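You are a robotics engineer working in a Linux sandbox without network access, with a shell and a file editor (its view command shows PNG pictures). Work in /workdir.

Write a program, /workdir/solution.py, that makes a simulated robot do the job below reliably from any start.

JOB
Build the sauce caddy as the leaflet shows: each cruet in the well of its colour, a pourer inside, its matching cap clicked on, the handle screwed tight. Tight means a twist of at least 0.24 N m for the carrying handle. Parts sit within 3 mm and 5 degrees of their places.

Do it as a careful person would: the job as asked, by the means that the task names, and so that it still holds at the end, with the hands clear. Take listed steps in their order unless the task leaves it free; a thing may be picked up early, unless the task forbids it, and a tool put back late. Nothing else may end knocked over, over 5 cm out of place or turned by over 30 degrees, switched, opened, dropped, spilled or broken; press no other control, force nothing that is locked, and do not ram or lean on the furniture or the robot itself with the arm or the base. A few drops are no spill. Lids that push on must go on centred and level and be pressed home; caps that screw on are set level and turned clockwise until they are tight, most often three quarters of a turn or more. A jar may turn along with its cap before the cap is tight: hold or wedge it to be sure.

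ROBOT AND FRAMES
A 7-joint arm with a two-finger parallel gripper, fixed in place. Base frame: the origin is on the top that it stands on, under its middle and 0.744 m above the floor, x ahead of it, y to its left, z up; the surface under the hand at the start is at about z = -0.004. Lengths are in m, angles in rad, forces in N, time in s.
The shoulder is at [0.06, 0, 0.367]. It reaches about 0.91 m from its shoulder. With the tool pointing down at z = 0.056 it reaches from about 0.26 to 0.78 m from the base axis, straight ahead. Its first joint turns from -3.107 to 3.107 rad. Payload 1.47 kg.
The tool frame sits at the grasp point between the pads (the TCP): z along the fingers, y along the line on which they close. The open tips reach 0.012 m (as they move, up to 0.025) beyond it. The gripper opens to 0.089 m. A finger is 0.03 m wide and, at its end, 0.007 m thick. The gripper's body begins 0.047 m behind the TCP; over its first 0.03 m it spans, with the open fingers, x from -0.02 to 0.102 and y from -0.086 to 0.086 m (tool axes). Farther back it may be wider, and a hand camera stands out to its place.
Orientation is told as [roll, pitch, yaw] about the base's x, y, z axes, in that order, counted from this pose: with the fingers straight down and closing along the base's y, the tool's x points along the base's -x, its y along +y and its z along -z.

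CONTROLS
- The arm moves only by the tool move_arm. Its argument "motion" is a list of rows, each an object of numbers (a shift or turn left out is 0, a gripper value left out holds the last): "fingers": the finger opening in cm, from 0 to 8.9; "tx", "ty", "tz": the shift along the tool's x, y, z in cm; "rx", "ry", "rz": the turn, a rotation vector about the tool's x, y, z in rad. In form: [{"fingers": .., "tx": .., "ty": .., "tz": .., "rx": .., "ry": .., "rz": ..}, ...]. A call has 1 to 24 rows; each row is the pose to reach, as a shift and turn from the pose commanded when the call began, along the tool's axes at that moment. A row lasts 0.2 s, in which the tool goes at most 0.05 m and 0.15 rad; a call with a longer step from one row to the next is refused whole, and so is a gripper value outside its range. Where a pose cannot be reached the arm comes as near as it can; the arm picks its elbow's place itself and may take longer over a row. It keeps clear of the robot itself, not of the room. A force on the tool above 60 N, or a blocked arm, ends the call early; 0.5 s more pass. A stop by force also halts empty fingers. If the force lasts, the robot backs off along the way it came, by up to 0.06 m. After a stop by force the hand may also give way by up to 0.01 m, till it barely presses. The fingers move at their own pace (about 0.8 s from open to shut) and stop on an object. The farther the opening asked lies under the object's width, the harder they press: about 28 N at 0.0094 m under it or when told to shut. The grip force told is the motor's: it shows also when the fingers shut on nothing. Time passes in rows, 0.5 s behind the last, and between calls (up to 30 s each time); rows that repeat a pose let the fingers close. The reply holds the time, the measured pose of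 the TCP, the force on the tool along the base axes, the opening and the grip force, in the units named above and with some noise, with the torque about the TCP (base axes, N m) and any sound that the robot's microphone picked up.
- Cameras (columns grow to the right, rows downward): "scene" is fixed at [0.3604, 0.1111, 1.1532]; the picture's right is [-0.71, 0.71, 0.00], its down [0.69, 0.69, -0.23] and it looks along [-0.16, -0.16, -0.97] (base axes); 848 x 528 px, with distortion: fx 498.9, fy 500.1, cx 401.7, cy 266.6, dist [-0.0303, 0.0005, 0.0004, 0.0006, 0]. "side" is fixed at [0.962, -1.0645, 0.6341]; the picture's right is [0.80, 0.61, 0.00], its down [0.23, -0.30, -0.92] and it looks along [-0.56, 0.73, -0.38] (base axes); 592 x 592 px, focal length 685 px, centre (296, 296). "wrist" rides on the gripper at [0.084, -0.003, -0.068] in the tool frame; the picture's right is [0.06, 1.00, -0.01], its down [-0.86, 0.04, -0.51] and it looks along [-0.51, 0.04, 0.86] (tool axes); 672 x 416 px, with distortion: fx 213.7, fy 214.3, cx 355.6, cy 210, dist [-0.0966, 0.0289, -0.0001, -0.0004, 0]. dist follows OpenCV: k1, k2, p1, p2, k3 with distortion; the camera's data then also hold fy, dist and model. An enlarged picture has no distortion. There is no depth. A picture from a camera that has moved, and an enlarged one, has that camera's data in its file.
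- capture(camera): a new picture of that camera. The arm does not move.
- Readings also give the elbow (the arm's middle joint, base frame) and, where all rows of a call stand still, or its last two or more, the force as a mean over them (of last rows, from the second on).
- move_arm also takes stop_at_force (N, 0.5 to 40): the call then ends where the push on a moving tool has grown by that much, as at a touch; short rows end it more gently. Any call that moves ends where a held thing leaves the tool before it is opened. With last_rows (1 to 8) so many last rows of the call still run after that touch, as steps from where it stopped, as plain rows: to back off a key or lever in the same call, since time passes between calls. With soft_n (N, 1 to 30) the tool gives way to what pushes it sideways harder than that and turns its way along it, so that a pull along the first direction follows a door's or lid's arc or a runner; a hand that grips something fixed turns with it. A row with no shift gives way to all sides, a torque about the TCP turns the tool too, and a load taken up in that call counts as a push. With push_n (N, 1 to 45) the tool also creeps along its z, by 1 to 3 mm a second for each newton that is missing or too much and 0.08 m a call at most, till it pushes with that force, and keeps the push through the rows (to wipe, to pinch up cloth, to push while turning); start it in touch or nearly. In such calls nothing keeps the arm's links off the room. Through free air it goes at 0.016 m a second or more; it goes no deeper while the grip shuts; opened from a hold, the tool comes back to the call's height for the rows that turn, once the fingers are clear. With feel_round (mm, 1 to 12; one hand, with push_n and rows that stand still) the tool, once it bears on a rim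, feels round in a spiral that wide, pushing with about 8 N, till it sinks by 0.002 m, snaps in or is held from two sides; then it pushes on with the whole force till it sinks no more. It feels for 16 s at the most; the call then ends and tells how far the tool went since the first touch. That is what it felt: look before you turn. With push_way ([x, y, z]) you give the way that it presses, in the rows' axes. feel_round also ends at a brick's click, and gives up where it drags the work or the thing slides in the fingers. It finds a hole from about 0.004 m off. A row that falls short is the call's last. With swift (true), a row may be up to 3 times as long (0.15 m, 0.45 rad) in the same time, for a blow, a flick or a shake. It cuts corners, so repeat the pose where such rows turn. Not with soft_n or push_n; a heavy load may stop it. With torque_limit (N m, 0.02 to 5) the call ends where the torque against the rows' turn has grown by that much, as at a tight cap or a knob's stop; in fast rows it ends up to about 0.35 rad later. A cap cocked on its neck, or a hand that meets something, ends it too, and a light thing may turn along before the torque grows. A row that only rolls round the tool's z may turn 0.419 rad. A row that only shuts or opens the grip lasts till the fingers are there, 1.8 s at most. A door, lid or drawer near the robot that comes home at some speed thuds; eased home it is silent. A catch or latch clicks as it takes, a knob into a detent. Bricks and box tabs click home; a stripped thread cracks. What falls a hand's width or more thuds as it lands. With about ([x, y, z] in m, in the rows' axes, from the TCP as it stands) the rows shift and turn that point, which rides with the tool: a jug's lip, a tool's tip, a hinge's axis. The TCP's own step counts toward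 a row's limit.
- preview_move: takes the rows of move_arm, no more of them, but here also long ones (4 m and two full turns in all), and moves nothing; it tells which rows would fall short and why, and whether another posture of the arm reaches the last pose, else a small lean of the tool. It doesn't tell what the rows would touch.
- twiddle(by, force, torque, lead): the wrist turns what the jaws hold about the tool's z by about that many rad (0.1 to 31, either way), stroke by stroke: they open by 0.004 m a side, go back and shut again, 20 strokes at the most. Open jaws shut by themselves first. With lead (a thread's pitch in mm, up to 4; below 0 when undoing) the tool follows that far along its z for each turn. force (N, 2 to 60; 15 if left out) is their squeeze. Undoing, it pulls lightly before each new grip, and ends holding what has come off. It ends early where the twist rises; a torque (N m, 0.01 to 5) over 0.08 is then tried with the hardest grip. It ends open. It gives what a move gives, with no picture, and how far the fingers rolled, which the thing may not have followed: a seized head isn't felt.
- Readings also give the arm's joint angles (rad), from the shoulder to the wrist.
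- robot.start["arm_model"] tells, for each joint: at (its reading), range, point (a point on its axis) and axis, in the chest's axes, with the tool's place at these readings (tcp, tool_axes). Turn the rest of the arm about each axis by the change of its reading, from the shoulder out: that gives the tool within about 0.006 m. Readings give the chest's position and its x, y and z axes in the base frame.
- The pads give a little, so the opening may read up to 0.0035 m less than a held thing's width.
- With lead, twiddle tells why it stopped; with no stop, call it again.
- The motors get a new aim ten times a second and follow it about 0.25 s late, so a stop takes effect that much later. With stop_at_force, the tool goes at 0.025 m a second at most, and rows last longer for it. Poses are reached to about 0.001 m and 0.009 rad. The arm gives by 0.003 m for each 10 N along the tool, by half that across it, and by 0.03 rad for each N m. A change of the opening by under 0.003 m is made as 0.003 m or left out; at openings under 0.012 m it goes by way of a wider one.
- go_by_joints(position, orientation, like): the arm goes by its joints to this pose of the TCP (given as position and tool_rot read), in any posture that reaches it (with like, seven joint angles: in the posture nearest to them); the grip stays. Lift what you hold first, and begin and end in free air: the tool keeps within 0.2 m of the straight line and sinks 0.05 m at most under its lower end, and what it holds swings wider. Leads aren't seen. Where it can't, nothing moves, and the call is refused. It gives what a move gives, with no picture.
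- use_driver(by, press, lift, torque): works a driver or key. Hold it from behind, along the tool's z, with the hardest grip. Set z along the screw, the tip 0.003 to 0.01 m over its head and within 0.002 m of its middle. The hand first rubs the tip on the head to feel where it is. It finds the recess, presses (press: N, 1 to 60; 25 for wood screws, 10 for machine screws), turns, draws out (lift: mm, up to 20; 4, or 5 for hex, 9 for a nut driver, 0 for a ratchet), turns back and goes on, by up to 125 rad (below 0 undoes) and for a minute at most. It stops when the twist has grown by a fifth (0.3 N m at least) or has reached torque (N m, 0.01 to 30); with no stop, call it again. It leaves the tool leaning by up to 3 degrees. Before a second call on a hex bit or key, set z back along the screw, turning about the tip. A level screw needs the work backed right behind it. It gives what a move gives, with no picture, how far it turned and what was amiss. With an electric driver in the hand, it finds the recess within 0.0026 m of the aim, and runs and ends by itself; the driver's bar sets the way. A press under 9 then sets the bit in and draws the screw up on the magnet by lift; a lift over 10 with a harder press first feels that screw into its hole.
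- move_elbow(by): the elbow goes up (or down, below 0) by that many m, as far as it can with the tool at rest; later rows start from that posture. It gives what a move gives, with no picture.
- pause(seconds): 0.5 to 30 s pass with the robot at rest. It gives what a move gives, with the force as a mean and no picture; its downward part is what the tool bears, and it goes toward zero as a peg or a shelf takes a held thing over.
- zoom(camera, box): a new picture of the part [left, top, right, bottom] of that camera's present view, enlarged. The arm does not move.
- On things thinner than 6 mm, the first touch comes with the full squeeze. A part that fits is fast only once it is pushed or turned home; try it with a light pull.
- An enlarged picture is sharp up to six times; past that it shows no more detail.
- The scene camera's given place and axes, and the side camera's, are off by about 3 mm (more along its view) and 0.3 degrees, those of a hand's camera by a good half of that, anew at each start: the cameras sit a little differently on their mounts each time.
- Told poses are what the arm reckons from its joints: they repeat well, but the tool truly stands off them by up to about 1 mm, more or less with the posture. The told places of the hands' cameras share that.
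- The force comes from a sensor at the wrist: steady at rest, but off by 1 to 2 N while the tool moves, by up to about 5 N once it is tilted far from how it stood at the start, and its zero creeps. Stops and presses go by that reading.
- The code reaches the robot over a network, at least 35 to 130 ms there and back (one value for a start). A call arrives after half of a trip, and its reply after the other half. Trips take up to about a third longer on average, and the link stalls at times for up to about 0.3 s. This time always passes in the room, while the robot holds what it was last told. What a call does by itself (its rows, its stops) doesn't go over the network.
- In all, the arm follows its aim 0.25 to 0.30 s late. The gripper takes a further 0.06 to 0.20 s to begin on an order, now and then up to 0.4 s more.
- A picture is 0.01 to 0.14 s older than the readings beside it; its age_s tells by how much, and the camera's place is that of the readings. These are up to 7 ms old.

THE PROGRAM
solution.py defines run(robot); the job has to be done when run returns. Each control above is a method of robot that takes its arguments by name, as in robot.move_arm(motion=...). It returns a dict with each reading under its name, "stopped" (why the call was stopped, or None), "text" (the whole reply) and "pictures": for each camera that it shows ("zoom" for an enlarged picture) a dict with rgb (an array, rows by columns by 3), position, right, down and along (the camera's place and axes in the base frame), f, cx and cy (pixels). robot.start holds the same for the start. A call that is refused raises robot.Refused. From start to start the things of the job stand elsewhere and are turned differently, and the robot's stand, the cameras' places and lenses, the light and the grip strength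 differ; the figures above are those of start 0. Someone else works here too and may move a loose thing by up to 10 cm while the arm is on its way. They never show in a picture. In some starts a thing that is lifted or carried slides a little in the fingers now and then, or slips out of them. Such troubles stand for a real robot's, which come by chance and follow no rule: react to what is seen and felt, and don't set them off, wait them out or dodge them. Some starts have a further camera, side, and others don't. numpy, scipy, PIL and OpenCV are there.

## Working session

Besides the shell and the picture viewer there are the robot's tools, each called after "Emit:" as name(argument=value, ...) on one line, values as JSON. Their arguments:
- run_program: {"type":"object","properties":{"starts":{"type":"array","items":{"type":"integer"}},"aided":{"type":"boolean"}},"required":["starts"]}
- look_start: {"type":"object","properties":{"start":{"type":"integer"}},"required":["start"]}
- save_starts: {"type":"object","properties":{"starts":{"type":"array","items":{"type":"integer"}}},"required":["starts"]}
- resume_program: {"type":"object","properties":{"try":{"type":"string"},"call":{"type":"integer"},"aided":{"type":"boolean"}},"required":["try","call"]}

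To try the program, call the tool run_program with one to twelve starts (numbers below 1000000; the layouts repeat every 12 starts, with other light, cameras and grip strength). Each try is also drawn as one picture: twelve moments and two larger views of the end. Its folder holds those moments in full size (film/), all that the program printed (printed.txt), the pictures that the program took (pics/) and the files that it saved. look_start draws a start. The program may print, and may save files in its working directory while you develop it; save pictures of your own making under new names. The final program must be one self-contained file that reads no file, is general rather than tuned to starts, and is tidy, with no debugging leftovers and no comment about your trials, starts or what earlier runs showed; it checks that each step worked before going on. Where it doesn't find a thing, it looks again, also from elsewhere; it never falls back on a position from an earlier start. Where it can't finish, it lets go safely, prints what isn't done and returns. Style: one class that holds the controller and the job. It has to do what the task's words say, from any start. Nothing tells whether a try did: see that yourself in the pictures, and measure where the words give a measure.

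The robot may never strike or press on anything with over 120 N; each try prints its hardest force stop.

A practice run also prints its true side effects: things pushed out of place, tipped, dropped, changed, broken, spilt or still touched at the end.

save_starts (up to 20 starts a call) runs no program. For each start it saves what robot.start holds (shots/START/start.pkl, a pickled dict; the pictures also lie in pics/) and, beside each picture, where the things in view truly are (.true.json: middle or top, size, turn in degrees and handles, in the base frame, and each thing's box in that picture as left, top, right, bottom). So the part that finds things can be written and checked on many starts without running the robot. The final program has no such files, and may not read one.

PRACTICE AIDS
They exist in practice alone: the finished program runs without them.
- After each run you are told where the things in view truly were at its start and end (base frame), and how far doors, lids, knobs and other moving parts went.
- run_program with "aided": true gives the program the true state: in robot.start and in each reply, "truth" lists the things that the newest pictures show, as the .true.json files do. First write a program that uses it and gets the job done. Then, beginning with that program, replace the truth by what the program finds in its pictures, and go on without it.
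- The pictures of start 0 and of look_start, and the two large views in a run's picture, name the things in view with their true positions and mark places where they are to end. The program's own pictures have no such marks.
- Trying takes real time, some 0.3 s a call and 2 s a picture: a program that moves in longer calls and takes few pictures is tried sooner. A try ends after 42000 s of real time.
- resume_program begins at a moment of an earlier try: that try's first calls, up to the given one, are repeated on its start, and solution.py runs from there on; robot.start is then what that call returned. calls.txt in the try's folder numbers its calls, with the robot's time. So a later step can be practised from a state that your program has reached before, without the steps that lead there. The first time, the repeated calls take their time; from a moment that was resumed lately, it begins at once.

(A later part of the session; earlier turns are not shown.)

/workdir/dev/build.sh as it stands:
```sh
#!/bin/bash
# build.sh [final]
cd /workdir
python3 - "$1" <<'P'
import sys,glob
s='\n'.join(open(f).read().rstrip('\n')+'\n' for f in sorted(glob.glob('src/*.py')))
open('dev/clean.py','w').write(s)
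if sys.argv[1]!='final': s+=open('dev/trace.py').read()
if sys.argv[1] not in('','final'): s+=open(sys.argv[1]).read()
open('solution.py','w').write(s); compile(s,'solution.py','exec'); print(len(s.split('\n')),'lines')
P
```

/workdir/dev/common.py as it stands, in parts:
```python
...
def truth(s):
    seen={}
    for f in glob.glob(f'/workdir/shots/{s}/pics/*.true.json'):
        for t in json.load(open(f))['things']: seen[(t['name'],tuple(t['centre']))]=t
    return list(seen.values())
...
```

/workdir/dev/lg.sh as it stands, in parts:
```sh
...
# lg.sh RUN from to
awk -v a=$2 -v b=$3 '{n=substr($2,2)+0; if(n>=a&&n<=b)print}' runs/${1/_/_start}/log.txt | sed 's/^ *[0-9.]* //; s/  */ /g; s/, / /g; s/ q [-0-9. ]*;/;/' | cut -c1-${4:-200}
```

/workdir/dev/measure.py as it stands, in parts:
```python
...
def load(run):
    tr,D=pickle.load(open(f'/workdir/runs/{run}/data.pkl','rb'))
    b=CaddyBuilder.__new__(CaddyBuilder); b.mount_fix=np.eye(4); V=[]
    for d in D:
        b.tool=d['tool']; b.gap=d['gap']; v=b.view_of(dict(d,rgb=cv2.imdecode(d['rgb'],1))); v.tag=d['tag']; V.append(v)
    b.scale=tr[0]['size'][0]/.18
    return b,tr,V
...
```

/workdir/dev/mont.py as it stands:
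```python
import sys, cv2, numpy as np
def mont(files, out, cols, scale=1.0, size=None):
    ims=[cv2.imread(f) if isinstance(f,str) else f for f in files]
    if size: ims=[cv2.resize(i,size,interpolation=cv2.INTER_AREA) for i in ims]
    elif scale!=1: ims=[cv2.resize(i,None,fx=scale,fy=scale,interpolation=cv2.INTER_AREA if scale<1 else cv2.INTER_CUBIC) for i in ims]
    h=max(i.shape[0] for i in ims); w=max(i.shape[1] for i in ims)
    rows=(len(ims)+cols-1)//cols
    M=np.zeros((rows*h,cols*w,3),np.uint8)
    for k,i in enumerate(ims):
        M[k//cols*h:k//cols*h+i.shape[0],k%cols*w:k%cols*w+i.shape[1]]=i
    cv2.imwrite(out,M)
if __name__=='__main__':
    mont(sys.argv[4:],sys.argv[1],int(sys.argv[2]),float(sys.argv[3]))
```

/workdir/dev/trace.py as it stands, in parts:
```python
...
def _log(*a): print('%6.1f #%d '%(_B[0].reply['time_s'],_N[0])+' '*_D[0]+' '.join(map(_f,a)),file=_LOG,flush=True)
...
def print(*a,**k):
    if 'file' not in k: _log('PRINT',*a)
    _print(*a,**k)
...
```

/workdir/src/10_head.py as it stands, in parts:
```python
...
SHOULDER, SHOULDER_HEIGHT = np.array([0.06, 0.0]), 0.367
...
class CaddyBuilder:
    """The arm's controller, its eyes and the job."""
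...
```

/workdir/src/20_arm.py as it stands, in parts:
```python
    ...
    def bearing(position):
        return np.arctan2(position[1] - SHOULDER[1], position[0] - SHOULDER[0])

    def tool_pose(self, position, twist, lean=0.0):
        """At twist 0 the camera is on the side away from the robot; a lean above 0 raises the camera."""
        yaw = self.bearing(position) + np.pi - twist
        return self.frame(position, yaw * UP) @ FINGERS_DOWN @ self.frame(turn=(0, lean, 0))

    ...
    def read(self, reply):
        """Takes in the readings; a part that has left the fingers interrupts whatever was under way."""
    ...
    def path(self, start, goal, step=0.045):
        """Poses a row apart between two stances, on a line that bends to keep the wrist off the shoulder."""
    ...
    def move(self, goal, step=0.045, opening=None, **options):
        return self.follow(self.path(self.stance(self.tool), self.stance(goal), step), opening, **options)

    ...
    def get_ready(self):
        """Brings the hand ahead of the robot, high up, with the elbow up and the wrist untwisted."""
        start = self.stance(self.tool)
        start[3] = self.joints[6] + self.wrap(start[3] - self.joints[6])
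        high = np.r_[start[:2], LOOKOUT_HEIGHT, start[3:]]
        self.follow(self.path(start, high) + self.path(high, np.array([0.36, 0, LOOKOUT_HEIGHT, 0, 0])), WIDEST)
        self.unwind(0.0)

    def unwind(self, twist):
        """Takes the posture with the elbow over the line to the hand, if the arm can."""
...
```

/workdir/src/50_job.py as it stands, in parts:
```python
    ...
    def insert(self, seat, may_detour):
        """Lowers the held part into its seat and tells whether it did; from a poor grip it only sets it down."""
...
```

```bash
cd /workdir && cat > /tmp/t_elbow.py <<'P'

def _run(robot):
    b=CaddyBuilder(robot); b.get_ready()
    def show(tag):
        e=np.array(b.reply['elbow']); w=b.tool[:3,3]-0.247*b.tool[:3,2]; a=b.bearing(w); d=e[:2]-SHOULDER
        _log('ELBOW',tag,'along %.3f lateral %.3f z %.3f'%(d@[np.cos(a),np.sin(a)],d@[-np.sin(a),np.cos(a)],e[2]),np.round(b.joints,2).tolist(), np.round(b.tool[:3,3]*1e3,1))
    for pos,tw,ln in [((0.3,-0.29,0.3),0,0),((0.3,-0.29,0.3),1.2,0),((0.3,-0.29,0.3),2.4,0),((0.3,-0.29,0.3),0,0),((0.3,-0.29,0.3),-2.4,0),((0.3,-0.29,0.2),-1.5,0.6),((0.3,-0.29,0.2),-1.5,1.2),((0.3,-0.29,0.2),1.5,1.2),((0.3,-0.29,0.2),1.5,0),((0.3,-0.29,0.17),-2,0),((0.3,-0.29,0.17),2,0),((0.2,-0.15,0.2),2,0),((0.2,-0.15,0.2),0,0),((0.5,-0.3,0.2),0,0),((0.5,-0.3,0.2),2,0)]:
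        b.move(b.tool_pose(pos,tw,ln)); show('moved')
        b.read(robot.move_elbow(by=0.3)); show('elbow')
    print(b.reply['text'])
    b.move(b.tool_pose((0.4,-0.2,0.3),0,0)); 
    b.unwind(2.5); show('gbj'); b.unwind(-2.5); show('gbj'); b.unwind(0); show('gbj')
P
dev/build.sh /tmp/t_elbow.py
```

```text
1423 lines
```

Emit:
run_program(starts=[0])

```text
start 0: the program ran to its end; ended at 99 s after 40 calls; force stops 0; side effects: none; picture: runs/016_start0/film.png
truly, at the start (base frame, m): round caddy base middle [0.284, 0.102, 0.036], turned -37.0 degrees; steel sleeve middle [0.2, -0.094, 0.01], turned 53.0 degrees; five-ring guard middle [0.554, -0.08, 0.005], turned -34.0 degrees; white cruet middle [0.433, 0.156, 0.037], turned -173.0 degrees; pourer middle [0.457, -0.282, 0.012], turned 0.0 degrees; black cruet middle [0.194, 0.233, 0.037], turned 27.0 degrees; pourer middle [0.339, -0.179, 0.012], turned 40.0 degrees; yellow cruet middle [0.366, -0.124, 0.037], turned -26.0 degrees; pourer middle [0.144, 0.356, 0.012], turned -15.0 degrees; red cruet middle [0.186, 0.404, 0.037], turned 67.0 degrees; pourer middle [0.238, 0.312, 0.012], turned -26.0 degrees; green cruet middle [0.077, 0.302, 0.037], turned 16.0 degrees; pourer middle [0.207, -0.292, 0.012], turned 141.0 degrees; carrying handle middle [0.407, -0.05, 0.014], turned 32.0 degrees; white cruet cap middle [0.416, -0.19, 0.014], turned -23.0 degrees; black cruet cap middle [0.077, 0.4, 0.014], turned -94.0 degrees
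truly, at the end (base frame, m): round caddy base middle [0.284, 0.102, 0.036], turned -37.0 degrees; steel sleeve middle [0.2, -0.094, 0.01], turned 53.0 degrees; five-ring guard middle [0.554, -0.08, 0.005], turned -34.0 degrees; white cruet middle [0.433, 0.156, 0.037], turned -173.0 degrees; pourer middle [0.457, -0.282, 0.012], turned 0.0 degrees; black cruet middle [0.194, 0.233, 0.037], turned 27.0 degrees; pourer middle [0.339, -0.179, 0.012], turned 40.0 degrees; yellow cruet middle [0.366, -0.124, 0.037], turned -26.0 degrees; pourer middle [0.144, 0.356, 0.012], turned -15.0 degrees; red cruet middle [0.186, 0.404, 0.037], turned 67.0 degrees; pourer middle [0.238, 0.312, 0.012], turned -26.0 degrees; green cruet middle [0.077, 0.302, 0.037], turned 16.0 degrees; pourer middle [0.207, -0.292, 0.012], turned 141.0 degrees; carrying handle middle [0.407, -0.05, 0.014], turned 32.0 degrees; white cruet cap middle [0.416, -0.19, 0.014], turned -23.0 degrees; black cruet cap middle [0.077, 0.4, 0.014], turned -94.0 degrees
time_s: 82.0
position: [0.4996, -0.3002, 0.1992]
tool_rot: [0.002, -0.003, 0.541]
contact_force: [-0.1, -0.2, 0.3]
moment: [0.02, -0.02, -0.01]
grip_width: 0.0889
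finger_force: 0.0
joint angles: [-0.499, 0.363, -0.108, 1.958, 0.058, 0.822, 1.96]
elbow: [0.191, -0.0778, 0.6219]
out of reach, approached as far as the arm can: row 1
chest position: [0.0001, -0.0, 0.3669]
chest axes: [[1.0, 0.0, 0.0], [0.0, 1.0, 0.0], [0.0, 0.0, 1.0]]
```

```bash
cd /workdir && grep ELBOW runs/016_start0/log.txt | cut -c1-170; grep "move_elbow" runs/016_start0/log.txt | sed 's/  */ /g; s/, / /g; s/ q [-0-9. ]*;/;/' | cut -c1-170
```

```text
  10.4 #4 ELBOW moved along -0.032 lateral -0.039 z 0.661 [-0.43 -0.31 -0.42 2.42 -0.15 1.02 0.13] [300.0, -288.8, 300.2]
  11.3 #5 ELBOW elbow along -0.032 lateral -0.039 z 0.661 [-0.44 -0.31 -0.42 2.41 -0.15 1.02 0.13] [299.9, -288.9, 300.3]
  14.8 #6 ELBOW moved along -0.030 lateral -0.023 z 0.662 [-0.6 -0.29 -0.26 2.41 -0.09 1.02 1.27] [299.1, -290.9, 299.9]
  15.7 #7 ELBOW elbow along -0.030 lateral -0.023 z 0.662 [-0.6 -0.29 -0.26 2.41 -0.09 1.02 1.27] [299.2, -290.8, 299.9]
  18.3 #8 ELBOW moved along -0.030 lateral -0.010 z 0.663 [-0.76 -0.28 -0.12 2.41 -0.04 1.01 2.44] [300.3, -289.9, 299.8]
  19.2 #9 ELBOW elbow along -0.030 lateral -0.010 z 0.663 [-0.76 -0.28 -0.12 2.41 -0.04 1.01 2.43] [300.4, -289.9, 299.9]
  23.6 #10 ELBOW moved along -0.029 lateral -0.037 z 0.661 [-0.44 -0.3 -0.41 2.41 -0.14 1.02 0.12] [300.3, -290.3, 300.0]
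  24.5 #11 ELBOW elbow along -0.029 lateral -0.037 z 0.661 [-0.44 -0.3 -0.41 2.41 -0.14 1.02 0.12] [300.3, -290.4, 300.0]
  28.9 #12 ELBOW moved along -0.026 lateral -0.081 z 0.652 [-0.07 -0.39 -0.75 2.4 -0.3 1.05 -2.15] [299.5, -290.0, 300.4]
  29.9 #13 ELBOW elbow along -0.029 lateral -0.058 z 0.658 [-0.24 -0.34 -0.6 2.41 -0.22 1.03 -2.21] [299.6, -289.8, 300.2]
  32.3 #14 ELBOW moved along 0.059 lateral 0.014 z 0.659 [-0.28 0.04 -0.89 2.46 0.77 0.97 -2.34] [300.5, -291.0, 200.4]
  33.2 #15 ELBOW elbow along 0.058 lateral 0.013 z 0.659 [-0.28 0.04 -0.89 2.46 0.77 0.97 -2.34] [300.5, -290.4, 199.9]
  35.0 #16 ELBOW moved along 0.156 lateral 0.094 z 0.602 [-0.71 0.52 -0.77 2.24 1.18 1.73 -2.84] [299.7, -290.2, 200.1]
  36.3 #17 ELBOW elbow along 0.157 lateral 0.035 z 0.617 [-1.13 0.4 -0.32 2.26 1.06 1.55 -2.76] [299.7, -289.9, 200.1]
  43.8 #19 ELBOW moved along 0.152 lateral 0.157 z 0.569 [-2.44 -0.73 2.07 2.33 -0.5 1.06 2.34] [300.8, -290.4, 199.6]
  45.2 #20 ELBOW elbow along 0.156 lateral 0.044 z 0.616 [-3.04 -0.41 2.69 2.29 -0.87 1.32 2.62] [300.2, -290.3, 200.2]
  47.8 #21 ELBOW moved along 0.026 lateral -0.100 z 0.646 [-2.71 0.35 1.82 2.53 -0.51 0.77 1.88] [300.0, -289.6, 200.0]
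  48.8 #22 ELBOW elbow along 0.025 lateral -0.079 z 0.653 [-2.78 0.28 1.89 2.54 -0.42 0.74 1.82] [299.7, -289.7, 199.7]
  55.5 #24 ELBOW moved along 0.050 lateral -0.238 z 0.538 [-2.46 0.96 1.61 2.48 -1.14 1.12 -1.19] [299.8, -290.2, 170.3]
  57.0 #25 ELBOW elbow along 0.047 lateral -0.073 z 0.652 [-2.52 0.25 1.61 2.56 -0.43 0.63 -1.68] [300.0, -290.2, 170.1]
  64.4 #27 ELBOW moved along 0.048 lateral -0.016 z 0.660 [-2.77 0.06 1.88 2.58 -0.1 0.58 2.08] [299.8, -289.5, 170.0]
  65.3 #28 ELBOW elbow along 0.048 lateral -0.016 z 0.660 [-2.77 0.06 1.88 2.58 -0.1 0.58 2.08] [299.9, -289.4, 170.1]
  66.8 #29 ELBOW moved along -0.128 lateral -0.234 z 0.498 [-3.07 1.2 2.1 2.96 -1.0 1.29 2.74] [210.6, -166.4, 197.9]
  67.7 #30 ELBOW elbow along -0.125 lateral -0.235 z 0.499 [-3.06 1.19 2.1 2.96 -1.0 1.29 2.74] [210.6, -166.2, 197.7]
  71.9 #31 ELBOW moved along -0.037 lateral -0.271 z 0.249 [-2.71 2.05 1.96 2.94 -1.28 2.11 1.29] [201.4, -151.8, 199.7]
  72.8 #32 ELBOW elbow along -0.037 lateral -0.271 z 0.250 [-2.71 2.05 1.96 2.94 -1.28 2.11 1.29] [201.4, -151.8, 199.7]
  75.0 #33 ELBOW moved along 0.185 lateral -0.232 z 0.377 [-1.66 1.57 1.77 1.84 -1.52 1.77 0.78] [501.3, -298.7, 198.9]
  77.3 #34 ELBOW elbow along 0.153 lateral -0.021 z 0.621 [-0.81 0.37 0.24 1.95 -0.12 0.83 0.08] [501.3, -298.3, 199.8]
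  81.1 #35 ELBOW moved along 0.153 lateral 0.010 z 0.622 [-0.5 0.36 -0.11 1.96 0.06 0.82 1.96] [499.8, -300.3, 199.2]
  82.0 #36 ELBOW elbow along 0.152 lateral 0.010 z 0.622 [-0.5 0.36 -0.11 1.96 0.06 0.82 1.96] [499.6, -300.2, 199.2]
  89.4 #38 ELBOW gbj along -0.013 lateral 0.003 z 0.664 [-0.57 -0.22 0.04 2.36 0.01 1.0 2.48] [400.0, -199.4, 300.0]
  95.8 #39 ELBOW gbj along -0.012 lateral -0.008 z 0.664 [-0.4 -0.22 -0.13 2.35 -0.03 1.01 -2.47] [400.1, -199.5, 299.9]
  99.3 #40 ELBOW gbj along -0.013 lateral -0.000 z 0.664 [-0.52 -0.22 -0.01 2.35 0.0 1.01 0.0] [400.3, -199.2, 300.1]
 10.4 #5 . move_elbow {'by': 0.3} P[0.3 -0.289 0.3 0.006 0.002] g88.9 F [0.0 -0.1 0.1] Mz 0.00; out of reach approached as far as the arm can: row 1
 14.8 #7 . move_elbow {'by': 0.3} P[0.299 -0.291 0.3 1.196 0.0] g88.9 F [0.1 -0.1 0.3] Mz 0.00; out of reach approached as far as the arm can: row 1
 18.3 #9 . move_elbow {'by': 0.3} P[0.3 -0.29 0.3 2.401 0.0] g88.9 F [0.0 0.0 0.2] Mz 0.00; out of reach approached as far as the arm can: row 1
 23.6 #11 . move_elbow {'by': 0.3} P[0.3 -0.29 0.3 -0.002 -0.0] g88.9 F [-0.2 0.0 0.1] Mz 0.00; out of reach approached as far as the arm can: row 1
 28.9 #13 . move_elbow {'by': 0.3} P[0.3 -0.29 0.3 -2.399 0.0] g88.9 F [0.0 0.1 0.2] Mz 0.00; out of reach approached as far as the arm can: row 1
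 32.3 #15 . move_elbow {'by': 0.3} P[0.3 -0.29 0.2 -1.501 0.599] g88.9 F [0.0 0.0 0.2] Mz 0.00; out of reach approached as far as the arm can: row 1
 35.0 #17 . move_elbow {'by': 0.3} P[0.3 -0.29 0.2 -1.501 1.202] g88.9 F [0.3 -0.2 -0.3] Mz 0.04; out of reach approached as far as the arm can: row 1
 43.8 #20 . move_elbow {'by': 0.3} P[0.3 -0.29 0.2 1.501 1.195] g88.9 F [-0.1 0.0 0.1] Mz 0.00; out of reach approached as far as the arm can: row 1
 47.8 #22 . move_elbow {'by': 0.3} P[0.3 -0.29 0.2 1.499 0.005] g88.9 F [-0.1 0.2 0.1] Mz 0.00; out of reach approached as far as the arm can: row 1
 55.5 #25 . move_elbow {'by': 0.3} P[0.3 -0.29 0.17 -2.0 -0.002] g88.9 F [-0.3 0.1 0.3] Mz -0.01; out of reach approached as far as the arm can: row 1
 64.4 #28 . move_elbow {'by': 0.3} P[0.3 -0.289 0.17 2.001 0.0] g88.9 F [-0.1 0.1 0.1] Mz -0.01; out of reach approached as far as the arm can: row 1
 66.8 #30 . move_elbow {'by': 0.3} P[0.211 -0.166 0.198 1.994 0.003] g88.9 F [0.1 0.2 0.0] Mz 0.00; out of reach approached as far as the arm can: row 1
 71.9 #32 . move_elbow {'by': 0.3} P[0.201 -0.152 0.2 0.255 -0.002] g88.9 F [-0.1 0.1 0.2] Mz 0.00; out of reach approached as far as the arm can: row 1
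 75.0 #34 . move_elbow {'by': 0.3} P[0.501 -0.298 0.2 -0.005 -0.002] g88.9 F [-0.1 -0.3 0.4] Mz 0.00; out of reach approached as far as the arm can: row 1
 81.1 #36 . move_elbow {'by': 0.3} P[0.5 -0.3 0.199 2.001 -0.003] g88.9 F [-0.1 -0.2 0.3] Mz -0.01; out of reach approached as far as the arm can: row 1
```

```bash
cd /workdir && cat > dev/kin.py <<'P'
import pickle,numpy as np,cv2
M=pickle.load(open('/workdir/shots/0/start.pkl','rb'))['arm_model']
P=np.array(M['point'])+[0,0,.3669]; A=np.array(M['axis']); Q0=np.array(M['at'])
T0=np.eye(4); T0[:3,:3]=np.array(M['tool_axes']).T; T0[:3,3]=np.array(M['tcp'])+[0,0,.3669]
def fk(q):
    T=np.eye(4); pts=[];axs=[]
    for p,a,d in zip(P,A,np.array(q)-Q0):
        pts.append(T[:3,:3]@p+T[:3,3]); axs.append(T[:3,:3]@a)
        R=cv2.Rodrigues(a/np.linalg.norm(a)*d)[0]; S=np.eye(4); S[:3,:3]=R; S[:3,3]=p-R@p; T=T@S
    return T@T0,np.array(pts),np.array(axs)
def ik(T,q):
    q=np.array(q,float); q[2]=0
    for _ in range(40):
        C,p,a=fk(q); e=np.r_[T[:3,3]-C[:3,3],cv2.Rodrigues(T[:3,:3]@C[:3,:3].T)[0].ravel()]
        J=np.r_[np.cross(a,C[:3,3]-p).T,a.T]; J[:,2]=0
        d=np.linalg.pinv(J)@e; q+=d*min(1,.4/(abs(d).max()+1e-9))
        if abs(e).max()<1e-5: break
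    return q,abs(e).max()
def pose(pos,tw,ln=0):
    yaw=np.arctan2(pos[1],pos[0]-.06)+np.pi-tw; T=np.eye(4); T[:3,3]=pos
    T[:3,:3]=cv2.Rodrigues(np.array([0,0,yaw]))[0]@np.diag([-1.,1,-1])@cv2.Rodrigues(np.array([0,ln,0.]))[0]; return T
P
python3 - <<'P'
import sys; sys.path.insert(0,'/workdir/dev')
from kin import *
np.set_printoptions(precision=2,suppress=True,linewidth=150)
print('q2 / q4 for r (rows) z (cols .05 .15 .2 .25 .3 .35)')
for r in (.17,.2,.23,.26,.3,.35,.4,.5):
    print(r,[ '%.2f/%.2f'%tuple(ik(pose([.06+r,0,z],0),[0,-.3,0,2.4,0,1.1,0])[0][[1,3]]) for z in (.05,.15,.2,.25,.3,.35)])
for q in ([1.3,.9,-2,2.2,.7,1.5,.9],[.9,1.3,-2.3,2.4,.9,1.8,1.5],[1.3,.8,-2,2.2,.7,1.4,1],[1.1,1.1,-2,2.1,.9,1.6,.8],[-1.2,-1.7,.8,2.4,1,2.2,1.2]):
    print(fk(q)[1][[2,3,4]].round(3).tolist())
# deviation of joint interpolation from drifted to canonical posture
import re,glob
R=[]
for f in glob.glob('/workdir/runs/015*/log.txt'):
    for q in re.findall(r' q ([-\d. ]+) ;',open(f).read())[::25]:
        q=np.array(q.split(),float); T,p,a=fk(q); az=np.arctan2(p[4,1],p[4,0]-.06)
        lat=(p[3,:2]-[.06,0])@[-np.sin(az),np.cos(az)]
        s=q.copy(); s[0]=az; s[1]=q[1]*np.cos(q[2])
        c,e=ik(T,s)
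        dev=np.array([fk(q+(c-q)*t)[0][:3,3]-T[:3,3] for t in (.25,.5,.75)])
        R.append((abs(lat),abs(q[2]),np.linalg.norm(dev,axis=1).max(),dev[:,2].min(),abs(c-s).max(),e))
R=np.array(R)
for lo,hi in ((0,.02),(.02,.04),(.04,.06),(.06,.09),(.09,.13),(.13,.3)):
    m=(R[:,0]>lo)&(R[:,0]<=hi); print(lo,hi,m.sum(),'q3 max %.1f'%R[m,1].max(),'dev mm med %.0f max %.0f'%(np.median(R[m,2])*1e3,R[m,2].max()*1e3),'dip %.0f'%(R[m,3].min()*1e3),'seed err %.2f'%R[m,4].max())
for lo,hi in ((0,.3),(.3,.6),(.6,.9),(.9,1.3),(1.3,3)):
    m=(R[:,1]>lo)&(R[:,1]<=hi); print('q3',lo,hi,m.sum(),'lat max %.2f'%R[m,0].max(),'dev mm med %.0f max %.0f'%(np.median(R[m,2])*1e3,R[m,2].max()*1e3),'dip %.0f'%(R[m,3].min()*1e3))
P
```

```text
q2 / q4 for r (rows) z (cols .05 .15 .2 .25 .3 .35)
0.17 ['0.16/3.22', '-0.92/3.28', '-1.15/3.20', '-1.22/3.07', '-1.21/2.93', '-1.18/2.77']
0.2 ['0.17/3.13', '-0.66/3.18', '-0.90/3.11', '-1.01/3.00', '-1.04/2.87', '-1.04/2.73']
0.23 ['0.19/3.04', '-0.48/3.08', '-0.70/3.03', '-0.83/2.93', '-0.89/2.81', '-0.90/2.67']
0.26 ['0.22/2.95', '-0.34/2.98', '-0.54/2.93', '-0.67/2.85', '-0.74/2.74', '-0.77/2.61']
0.3 ['0.27/2.82', '-0.19/2.85', '-0.36/2.81', '-0.49/2.74', '-0.57/2.64', '-0.61/2.52']
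0.35 ['0.35/2.65', '-0.03/2.68', '-0.18/2.64', '-0.30/2.58', '-0.38/2.49', '-0.42/2.38']
0.4 ['0.43/2.48', '0.11/2.50', '-0.02/2.47', '-0.13/2.42', '-0.20/2.34', '-0.25/2.23']
0.5 ['0.61/2.10', '0.37/2.12', '0.27/2.09', '0.19/2.04', '0.13/1.97', '0.09/1.87']
[[0.121, 0.221, 0.549], [0.164, 0.195, 0.566], [0.395, -0.068, 0.585]]
[[0.236, 0.221, 0.445], [0.26, 0.189, 0.479], [0.277, -0.136, 0.611]]
[[0.116, 0.203, 0.571], [0.158, 0.175, 0.587], [0.389, -0.089, 0.586]]
[[0.178, 0.233, 0.5], [0.217, 0.202, 0.519], [0.416, -0.076, 0.595]]
[[-0.045, 0.271, 0.329], [-0.012, 0.289, 0.365], [0.244, 0.203, 0.59]]
0 0.02 76 q3 max 0.7 dev mm med 0 max 3 dip -2 seed err 0.70
0.02 0.04 23 q3 max 1.1 dev mm med 2 max 8 dip -7 seed err 1.10
0.04 0.06 13 q3 max 1.8 dev mm med 5 max 41 dip -7 seed err 1.80
0.06 0.09 12 q3 max 2.2 dev mm med 8 max 67 dip -25 seed err 2.20
0.09 0.13 11 q3 max 2.8 dev mm med 31 max 188 dip -177 seed err 2.80
0.13 0.3 15 q3 max 2.2 dev mm med 26 max 258 dip -155 seed err 2.20
q3 0 0.3 68 lat max 0.08 dev mm med 0 max 4 dip -3
q3 0.3 0.6 44 lat max 0.16 dev mm med 3 max 19 dip -15
q3 0.6 0.9 8 lat max 0.20 dev mm med 22 max 36 dip -25
q3 0.9 1.3 10 lat max 0.20 dev mm med 21 max 46 dip -34
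q3 1.3 3 10 lat max 0.30 dev mm med 185 max 258 dip -177
```

View /workdir/runs/015_start123/film.png

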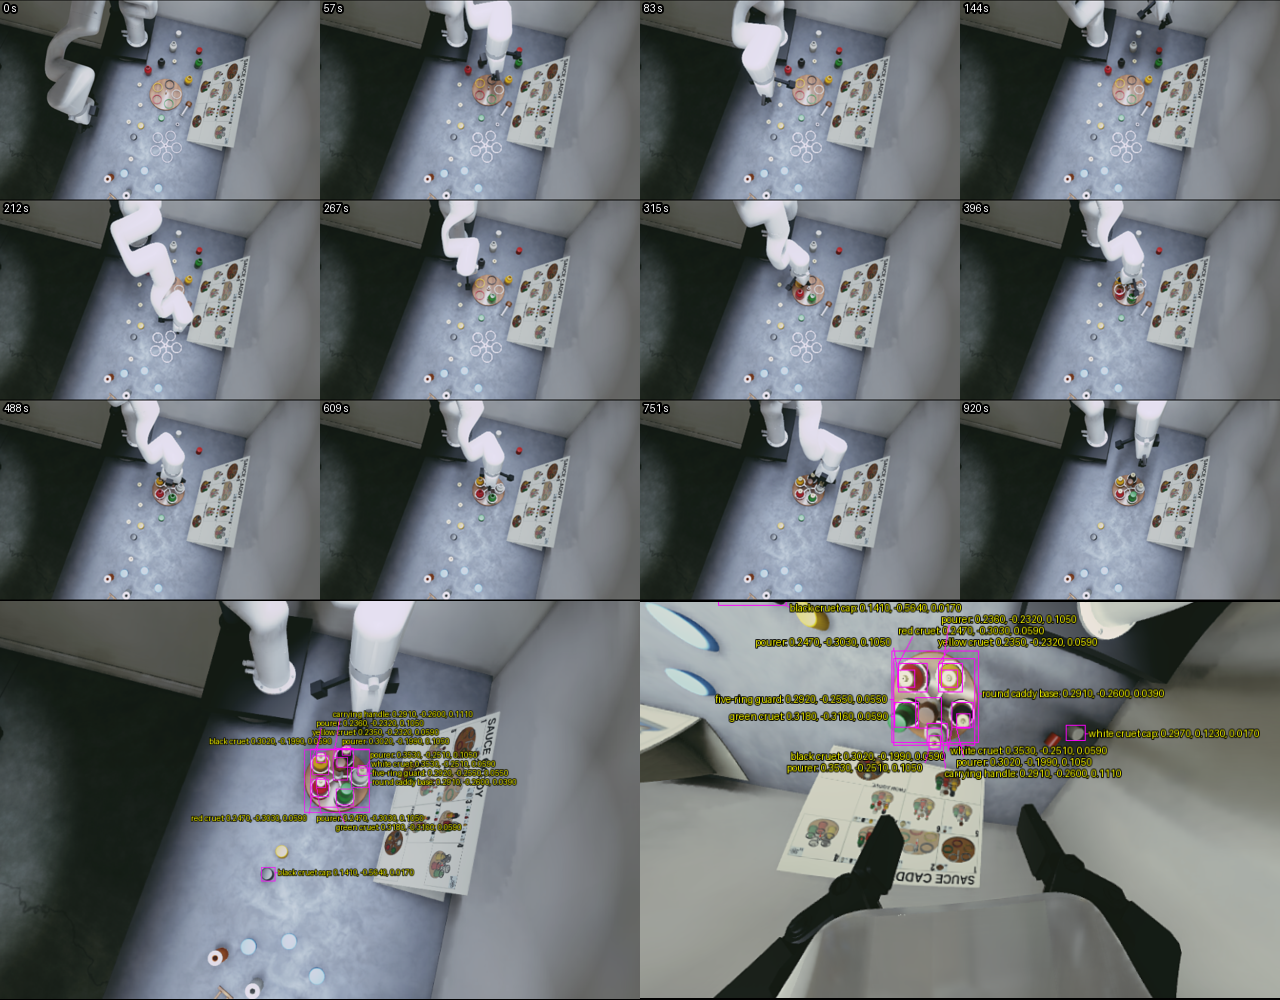

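View /workdir/runs/015_start131/film.png

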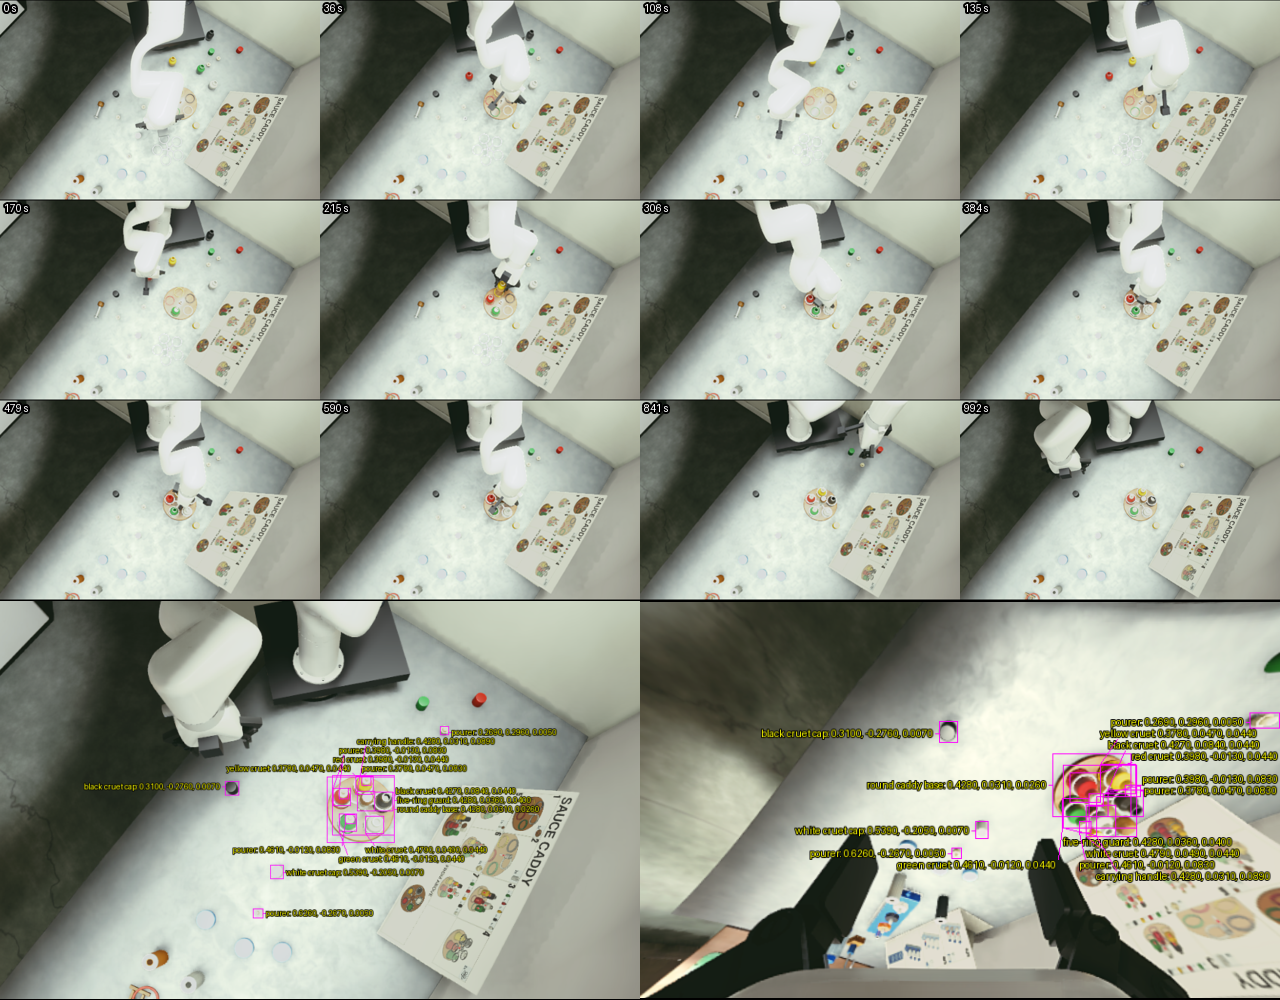

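```bash
cd /workdir && grep -n "PRINT\|sightings\|> search\|> install pourer\|POSE" runs/015_start131/log.txt | sed 's/  */ /g; s/, / /g' | cut -c1-250 | tail -42
```

```text
140: 162.9 #91 POSE P[0.257 -0.093 0.043 -0.15 -0.2] cost 1.791 1.791
152: 176.1 #101 POSE P[0.399 -0.017 0.06 2.4 -0.208] cost 1.1095 1.1095
172: 191.8 #113 POSE P[0.203 0.04 0.044 0.0 -0.4] cost 4.7556 4.7556
185: 208.5 #124 POSE P[0.369 0.037 0.061 -2.25 -0.407] cost 2.0588 2.0588
208: 223.4 #139 POSE P[0.095 0.273 0.04 0.15 0.0] cost 3.3869 4.3461
221: 238.1 #150 POSE P[0.41 0.085 0.057 -0.901 0.011] cost 0.3956 0.3956
241: 253.5 #162 POSE P[0.368 0.214 0.04 0.9 0.0] cost 0.9562 0.9562
254: 267.7 #173 POSE P[0.467 0.059 0.056 1.2 -0.001] cost 1.0183 1.0183
274: 280.1 #185 POSE P[0.631 -0.074 0.022 -1.35 0.0] cost 2.9548 2.9548
287: 295.1 #196 POSE P[0.422 0.032 0.062 -2.105 0.002] cost 3.3945 3.3945
311: 312.9 #211 POSE P[0.339 -0.354 0.021 2.756 -0.35] cost 14.273 14.273
325: 335.2 #223 POSE P[0.417 0.046 0.127 1.24 1.182] cost 4.8653 4.8653
492: 596.2 #374 > install pourer green
494: 596.2 #375 POSE P[0.404 -0.152 0.022 0.0 0.0] cost 2.5587 2.5587
507: 608.9 #386 POSE P[0.46 -0.004 0.1 0.149 0.02] cost 2.6809 2.6809
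526: 618.3 #397 > install pourer red
528: 618.3 #398 POSE P[0.252 0.226 0.022 1.65 0.0] cost 2.9214 2.9214
541: 632.4 #409 POSE P[0.397 -0.013 0.1 2.1 0.005] cost 2.7144 2.7144
561: 643.8 #421 > install pourer yellow
563: 643.8 #422 POSE P[0.429 -0.285 0.022 -0.75 0.0] cost 3.1029 3.1029
576: 659.5 #433 POSE P[0.377 0.047 0.1 -0.15 0.009] cost 2.6328 2.6328
596: 670.6 #445 > install pourer black
598: 670.6 #446 POSE P[0.227 0.288 0.022 0.75 0.0] cost 3.641 3.641
608: 685.9 #455 PRINT Trying again: the pourer slipped out of the fingers.
611: 687.4 #456 > search pourer/None@[225.7 287.2 -9.4]
617: 701.7 #465 sightings pourer 0.49[268 297] 0.44[192 260] 0.41[201 408]t128
623: 728.3 #478 sightings pourer 0.58[625 -265] 0.53[665 83]t127 0.49[268 297] 0.49[530 -204]t128 0.48[207 409]t127 0.41[314 -272]t68 0.28[595 203]t68 0.28[103 43]t68
625: 728.3 #479 POSE P[0.66 0.08 0.022 2.668 -0.45] cost 31.1268 31.1268
631: 768.2 #484 PRINT Trying again: the pourer is not where it was.
634: 769.7 #485 > search pourer/None@[659.6 71.9 10.3] ax[0.66 0.41 -0.63]
640: 782.8 #494 sightings pourer 0.39[660 109]t128 0.37[711 139]t128 0.37[676 138]t128 0.36[677 87] 0.34[711 103]t128 0.31[694 108]t128 0.28[711 114]t128 0.26[673 122]
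646: 807.1 #507 sightings pourer 0.55[626 -265] 0.48[531 -206]t128 0.48[758 -460]t89 0.45[767 -465]t89 0.44[749 -453]t90 0.44[781 -475]t90 0.41[315 -272]t67 0.41[791 -482]t89
649: 843.4 #509 PRINT Trying again: the hand did not get where it was sent.
652: 844.2 #510 > search pourer/None@[659.6 71.9 10.3] ax[0.66 0.41 -0.63]
658: 857.8 #519 sightings pourer 0.36[677 88] 0.36[677 138]t127 0.36[713 140]t128 0.35[660 109]t128 0.33[713 103]t128 0.33[712 112]t128 0.31[694 108]t128 0.25[673 122]
664: 881.6 #532 sightings pourer 0.54[627 -264] 0.46[531 -206]t127 0.44[767 -465]t89 0.44[747 482]t128 0.41[748 -452]t90 0.41[781 -475]t90 0.40[761 -461]t90 0.37[677 139]t128
667: 917.1 #534 PRINT Trying again: the hand did not get where it was sent.
670: 917.8 #535 > search pourer/None@[659.6 71.9 10.3] ax[0.66 0.41 -0.63]
676: 932.6 #544 sightings pourer 0.38[713 104]t128 0.37[677 88] 0.37[661 110]t128 0.35[677 139]t128 0.34[651 111]t128 0.34[655 68]t68 0.34[711 141]t127 0.31[694 109]t128
682: 956.6 #557 sightings pourer 0.53[898 225]t90 0.51[625 -265] 0.48[764 -464]t89 0.46[532 -207]t128 0.42[315 -273]t67 0.41[781 -475]t89 0.39[711 111]t128 0.38[659 110]t128
692: 990.4 #564 POSE None cost 53.2189 None
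694: 990.4 #564 PRINT Stopped: the pourer is out of reach. Not done: black pourer white pourer green cap red cap yellow cap black cap white cap
```

```bash
cd /workdir && cat dev/common.py | head -40; python3 - <<'P'
import sys; sys.path.insert(0,'/workdir/dev')
from common import *
for s in range(12):
    t=truth(s); out=[]
    for k,v in (t.items() if isinstance(t,dict) else [(x['name'],x) for x in t]):
        c=v['centre']; r=np.hypot(c[0]-.06,c[1]); a=np.arctan2(c[1],c[0]-.06)
        out.append((a,r,k))
    b=[o for o in out if 'base' in o[2]][0]; out.sort()
    print(s,'base %.2f %.2f'%b[:2],'| ext',' '.join('%.2f/%.2f'%(o[0]-b[0],o[1]) for o in out[:2]+out[-2:]),'| r %.2f..%.2f'%(min(o[1] for o in out),max(o[1] for o in out)))
    if s in(4,5): print([(k,np.round(v['centre'][:2],2).tolist()) for k,v in (t.items() if isinstance(t,dict) else [(x['name'],x) for x in t]) if k.endswith('cruet')])
P
grep -h "sightings cruet" runs/015_start125/log.txt; grep -c "sort_out" runs/015*/log.txt; grep -h "< sort_out \[[a-z]" runs/015*/log.txt; grep -h preview runs/015*/log.txt | sed 's/.*preview//; s/[0-9.]\+/N/g' | sort | uniq -c | sort -rn | head
```

```text
import json,pickle,os,sys,glob,numpy as np,cv2
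sys.path.insert(0,'/workdir/dev'); sys.path.insert(0,'/workdir')
from mont import mont
def shot(s): return pickle.load(open(f'/workdir/shots/{s}/start.pkl','rb'))
def truth(s):
    seen={}
    for f in glob.glob(f'/workdir/shots/{s}/pics/*.true.json'):
        for t in json.load(open(f))['things']: seen[(t['name'],tuple(t['centre']))]=t
    return list(seen.values())
def loadpic(f):
    p=json.load(open(f[:-4]+'.json'))
    for k in ('position','right','down','along','dist'):
        if k in p: p[k]=np.array(p[k],float)
    p['rgb']=cv2.imread(f)[:,:,::-1].copy()
    return p
def proj(p,X):
    X=np.asarray(X,float)-p['position']
    z=X@p['along']; x=X@p['right']/z; y=X@p['down']/z
    if 'dist' in p:
        k1,k2,p1,p2,k3=p['dist']; r=x*x+y*y; g=1+r*(k1+r*(k2+r*k3))
        x,y=x*g+2*p1*x*y+p2*(r+2*x*x),y*g+p1*(r+2*y*y)+2*p2*x*y
    return np.stack([p['f']*x+p['cx'],p.get('fy',p['f'])*y+p['cy']],-1)
def ortho(p,z,x0=-.3,x1=.8,y0=-.8,y1=.7,res=.002):
    xs=np.arange(x1,x0,-res); ys=np.arange(y1,y0,-res)
    X=np.stack(np.broadcast_arrays(xs[:,None],ys[None,:],z),-1)
    uv=proj(p,X).astype(np.float32)
    return cv2.remap(p['rgb'][:,:,::-1],uv[...,0],uv[...,1],cv2.INTER_LINEAR)
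ALL=sorted((int(s) for s in os.listdir('/workdir/shots')),key=lambda s:(s%12,s))
0 base 0.43 0.25 | ext -1.53/0.33 -1.04/0.49 1.09/0.30 1.10/0.40 | r 0.17..0.50
1 base 0.29 0.32 | ext -0.93/0.58 -0.87/0.39 1.11/0.39 1.34/0.33 | r 0.22..0.58
2 base -0.43 0.28 | ext -1.30/0.34 -0.99/0.49 1.03/0.41 1.23/0.27 | r 0.17..0.57
3 base -0.92 0.36 | ext -0.57/0.49 -0.52/0.69 0.99/0.22 1.40/0.27 | r 0.19..0.69
4 base -0.88 0.38 | ext -0.85/0.58 -0.64/0.51 1.06/0.36 1.16/0.29 | r 0.14..0.68
[('white cruet', [0.25, -0.43]), ('black cruet', [0.28, -0.02]), ('yellow cruet', [0.34, 0.08]), ('red cruet', [0.35, -0.13]), ('green cruet', [0.18, -0.06])]
5 base -0.90 0.37 | ext -0.71/0.16 -0.70/0.47 1.16/0.48 1.35/0.34 | r 0.16..0.60
[('white cruet', [0.16, -0.29]), ('black cruet', [0.36, 0.14]), ('yellow cruet', [0.43, -0.03]), ('red cruet', [0.38, -0.15]), ('green cruet', [0.52, -0.02])]
6 base -0.80 0.35 | ext -0.81/0.58 -0.72/0.47 1.29/0.39 1.43/0.21 | r 0.21..0.62
7 base -0.88 0.37 | ext -0.71/0.43 -0.56/0.59 0.93/0.34 1.32/0.34 | r 0.15..0.65
8 base -0.99 0.37 | ext -0.67/0.49 -0.60/0.59 1.07/0.21 1.10/0.32 | r 0.19..0.64
9 base 0.46 0.28 | ext -1.29/0.23 -0.99/0.51 0.88/0.44 1.38/0.39 | r 0.12..0.51
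10 base -0.44 0.30 | ext -0.99/0.35 -0.86/0.43 1.13/0.44 1.27/0.15 | r 0.15..0.51
11 base 0.09 0.36 | ext -0.96/0.49 -0.92/0.37 0.96/0.33 1.36/0.28 | r 0.15..0.63
  67.3 #41   sightings cruet 0.72[156, -290] 0.68[426, -31] 0.67[378, -146] 0.60[517, -14]
runs/015_start120/log.txt:2
runs/015_start121/log.txt:2
runs/015_start122/log.txt:1
runs/015_start123/log.txt:2
runs/015_start124/log.txt:1
runs/015_start125/log.txt:1
runs/015_start126/log.txt:1
runs/015_start127/log.txt:1
runs/015_start128/log.txt:1
runs/015_start129/log.txt:2
runs/015_start130/log.txt:0
runs/015_start131/log.txt:1
  73.1 #41  < sort_out [pourer]
  66.2 #41  < sort_out [cruet]
 101.2 #50  < sort_out [handle]
  70.0 #41  < sort_out [cruet]
  67.3 #41  < sort_out [cruet]
  67.9 #41  < sort_out [pourer]
      5  (row N: the arm is stretched; short by N m and N rad; no clear posture reaches the last pose from here)
      3  (row N: the arm would meet the robot's body; short by N m and N rad; no clear posture reaches the last pose from here; it d
      2  (row N: the arm would meet the robot's body; short by N m and N rad; no clear posture reaches the last pose from here)
      2  (row N: the arm is stretched; short by N m and N rad; no clear posture reaches the last pose from here; it does with the 
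      2  (row N: the arm is stretched; short by N m and N rad; another posture of the arm reaches the last pose)
      2  (row N: joint N at its end (N is at the shoulder); short by N m and N rad; no clear posture reaches the last pose from here
```

```bash
cd /workdir && for f in $(grep -l "slipped out" runs/01[2-5]*/log.txt); do echo $f; grep -B3 "PRINT.*slipped out" $f | sed 's/  */ /g; s/, / /g; s/ q [-0-9. ]*;/;/' | cut -c1-170; done
```

```text
runs/014_start2/log.txt
 385.5 #237 . m1 P[0.217 -0.376 0.03 2.494 -0.346] g33.3 F [0.3 -0.1 0.8] Mz 0.02; 
 386.8 #238 . m3 P[0.216 -0.376 0.05 2.492 -0.349] g33.3 F [0.4 -0.2 -0.3] Mz 0.00; 
 388.0 #239 . m3 P[0.193 -0.362 0.126 2.45 -0.342] g21.8 F [0.0 -0.4 0.0] Mz 0.02; STOP stopped in row 3: the held thing left the tool; the commanded pose is now the meas
 389.3 #239 PRINT Trying again: the handle slipped out of the fingers.
runs/015_start121/log.txt
 400.6 #249 . m1 P[0.473 -0.054 0.023 -1.397 -0.449] g35.7 F [0.0 0.5 0.6] Mz 0.01; 
 401.8 #250 . m3 P[0.473 -0.054 0.044 -1.397 -0.449] g35.7 F [-0.4 1.0 -0.6] Mz 0.03; 
 403.0 #251 . m3 P[0.483 -0.021 0.116 -1.318 -0.443] g25.2 F [-0.1 0.8 0.0] Mz 0.01; STOP stopped in row 3: the held thing left the tool; the commanded pose is now the me
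 404.5 #251 PRINT Trying again: the handle slipped out of the fingers.
runs/015_start123/log.txt
 812.2 #495 POSE P[0.247 -0.304 0.129 1.051 0.021] cost 1.1504 1.1504
 812.2 #496 . m2 P[0.44 0.025 0.224 1.203 -0.002] g34.0 F [0.1 -1.1 -0.5] Mz 0.02; hardest press of base trunk or arm so far: 79 N | stops so far: 1
 813.5 #497 . m9 P[0.34 -0.144 0.224 1.129 0.007] g23.9 F [0.4 -0.9 -0.4] Mz 0.01; STOP heard: thud | hardest press of base trunk or arm so far: 79 N | stops so far: 1 | 
 815.0 #497 PRINT Trying again: the cap slipped out of the fingers.
runs/015_start128/log.txt
 625.9 #433 POSE P[0.26 -0.361 0.101 0.15 -0.018] cost 2.7346 2.7346
 625.9 #434 . m1 P[0.044 -0.587 0.135 -2.252 0.001] g21.6 F [0.3 0.2 -0.2] Mz 0.00; 
 627.0 #435 . m15 P[0.126 -0.501 0.135 -1.324 0.002] g11.2 F [0.1 0.0 0.4] Mz 0.00; STOP heard: thud | stopped in row 7: the held thing left the tool; the commanded pose 
 628.8 #435 PRINT Trying again: the pourer slipped out of the fingers.
runs/015_start129/log.txt
 412.4 #252 . m1 P[0.121 0.322 0.03 1.074 -0.438] g34.9 F [0.4 0.0 0.6] Mz 0.02; 
 413.6 #253 . m3 P[0.121 0.323 0.05 1.075 -0.443] g34.9 F [0.4 0.0 -0.6] Mz 0.01; 
 414.8 #254 . m3 P[0.154 0.333 0.123 0.988 -0.44] g24.3 F [0.4 0.1 0.6] Mz 0.00; STOP stopped in row 3: the held thing left the tool; the commanded pose is now the measur
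 416.0 #254 PRINT Trying again: the handle slipped out of the fingers.
runs/015_start131/log.txt
 682.1 #453 . m1 P[0.227 0.288 0.022 0.752 0.002] g20.8 F [0.3 -0.3 0.3] Mz 0.00; 
 683.5 #454 . m3 P[0.227 0.288 0.042 0.753 0.002] g20.8 F [0.5 -0.1 -0.2] Mz 0.00; 
 684.7 #455 . m3 P[0.226 0.287 0.122 0.755 0.004] g10.6 F [0.0 -0.6 -0.1] Mz 0.00; STOP stopped in row 3: the held thing left the tool; the commanded pose is now the meas
 685.9 #455 PRINT Trying again: the pourer slipped out of the fingers.
```

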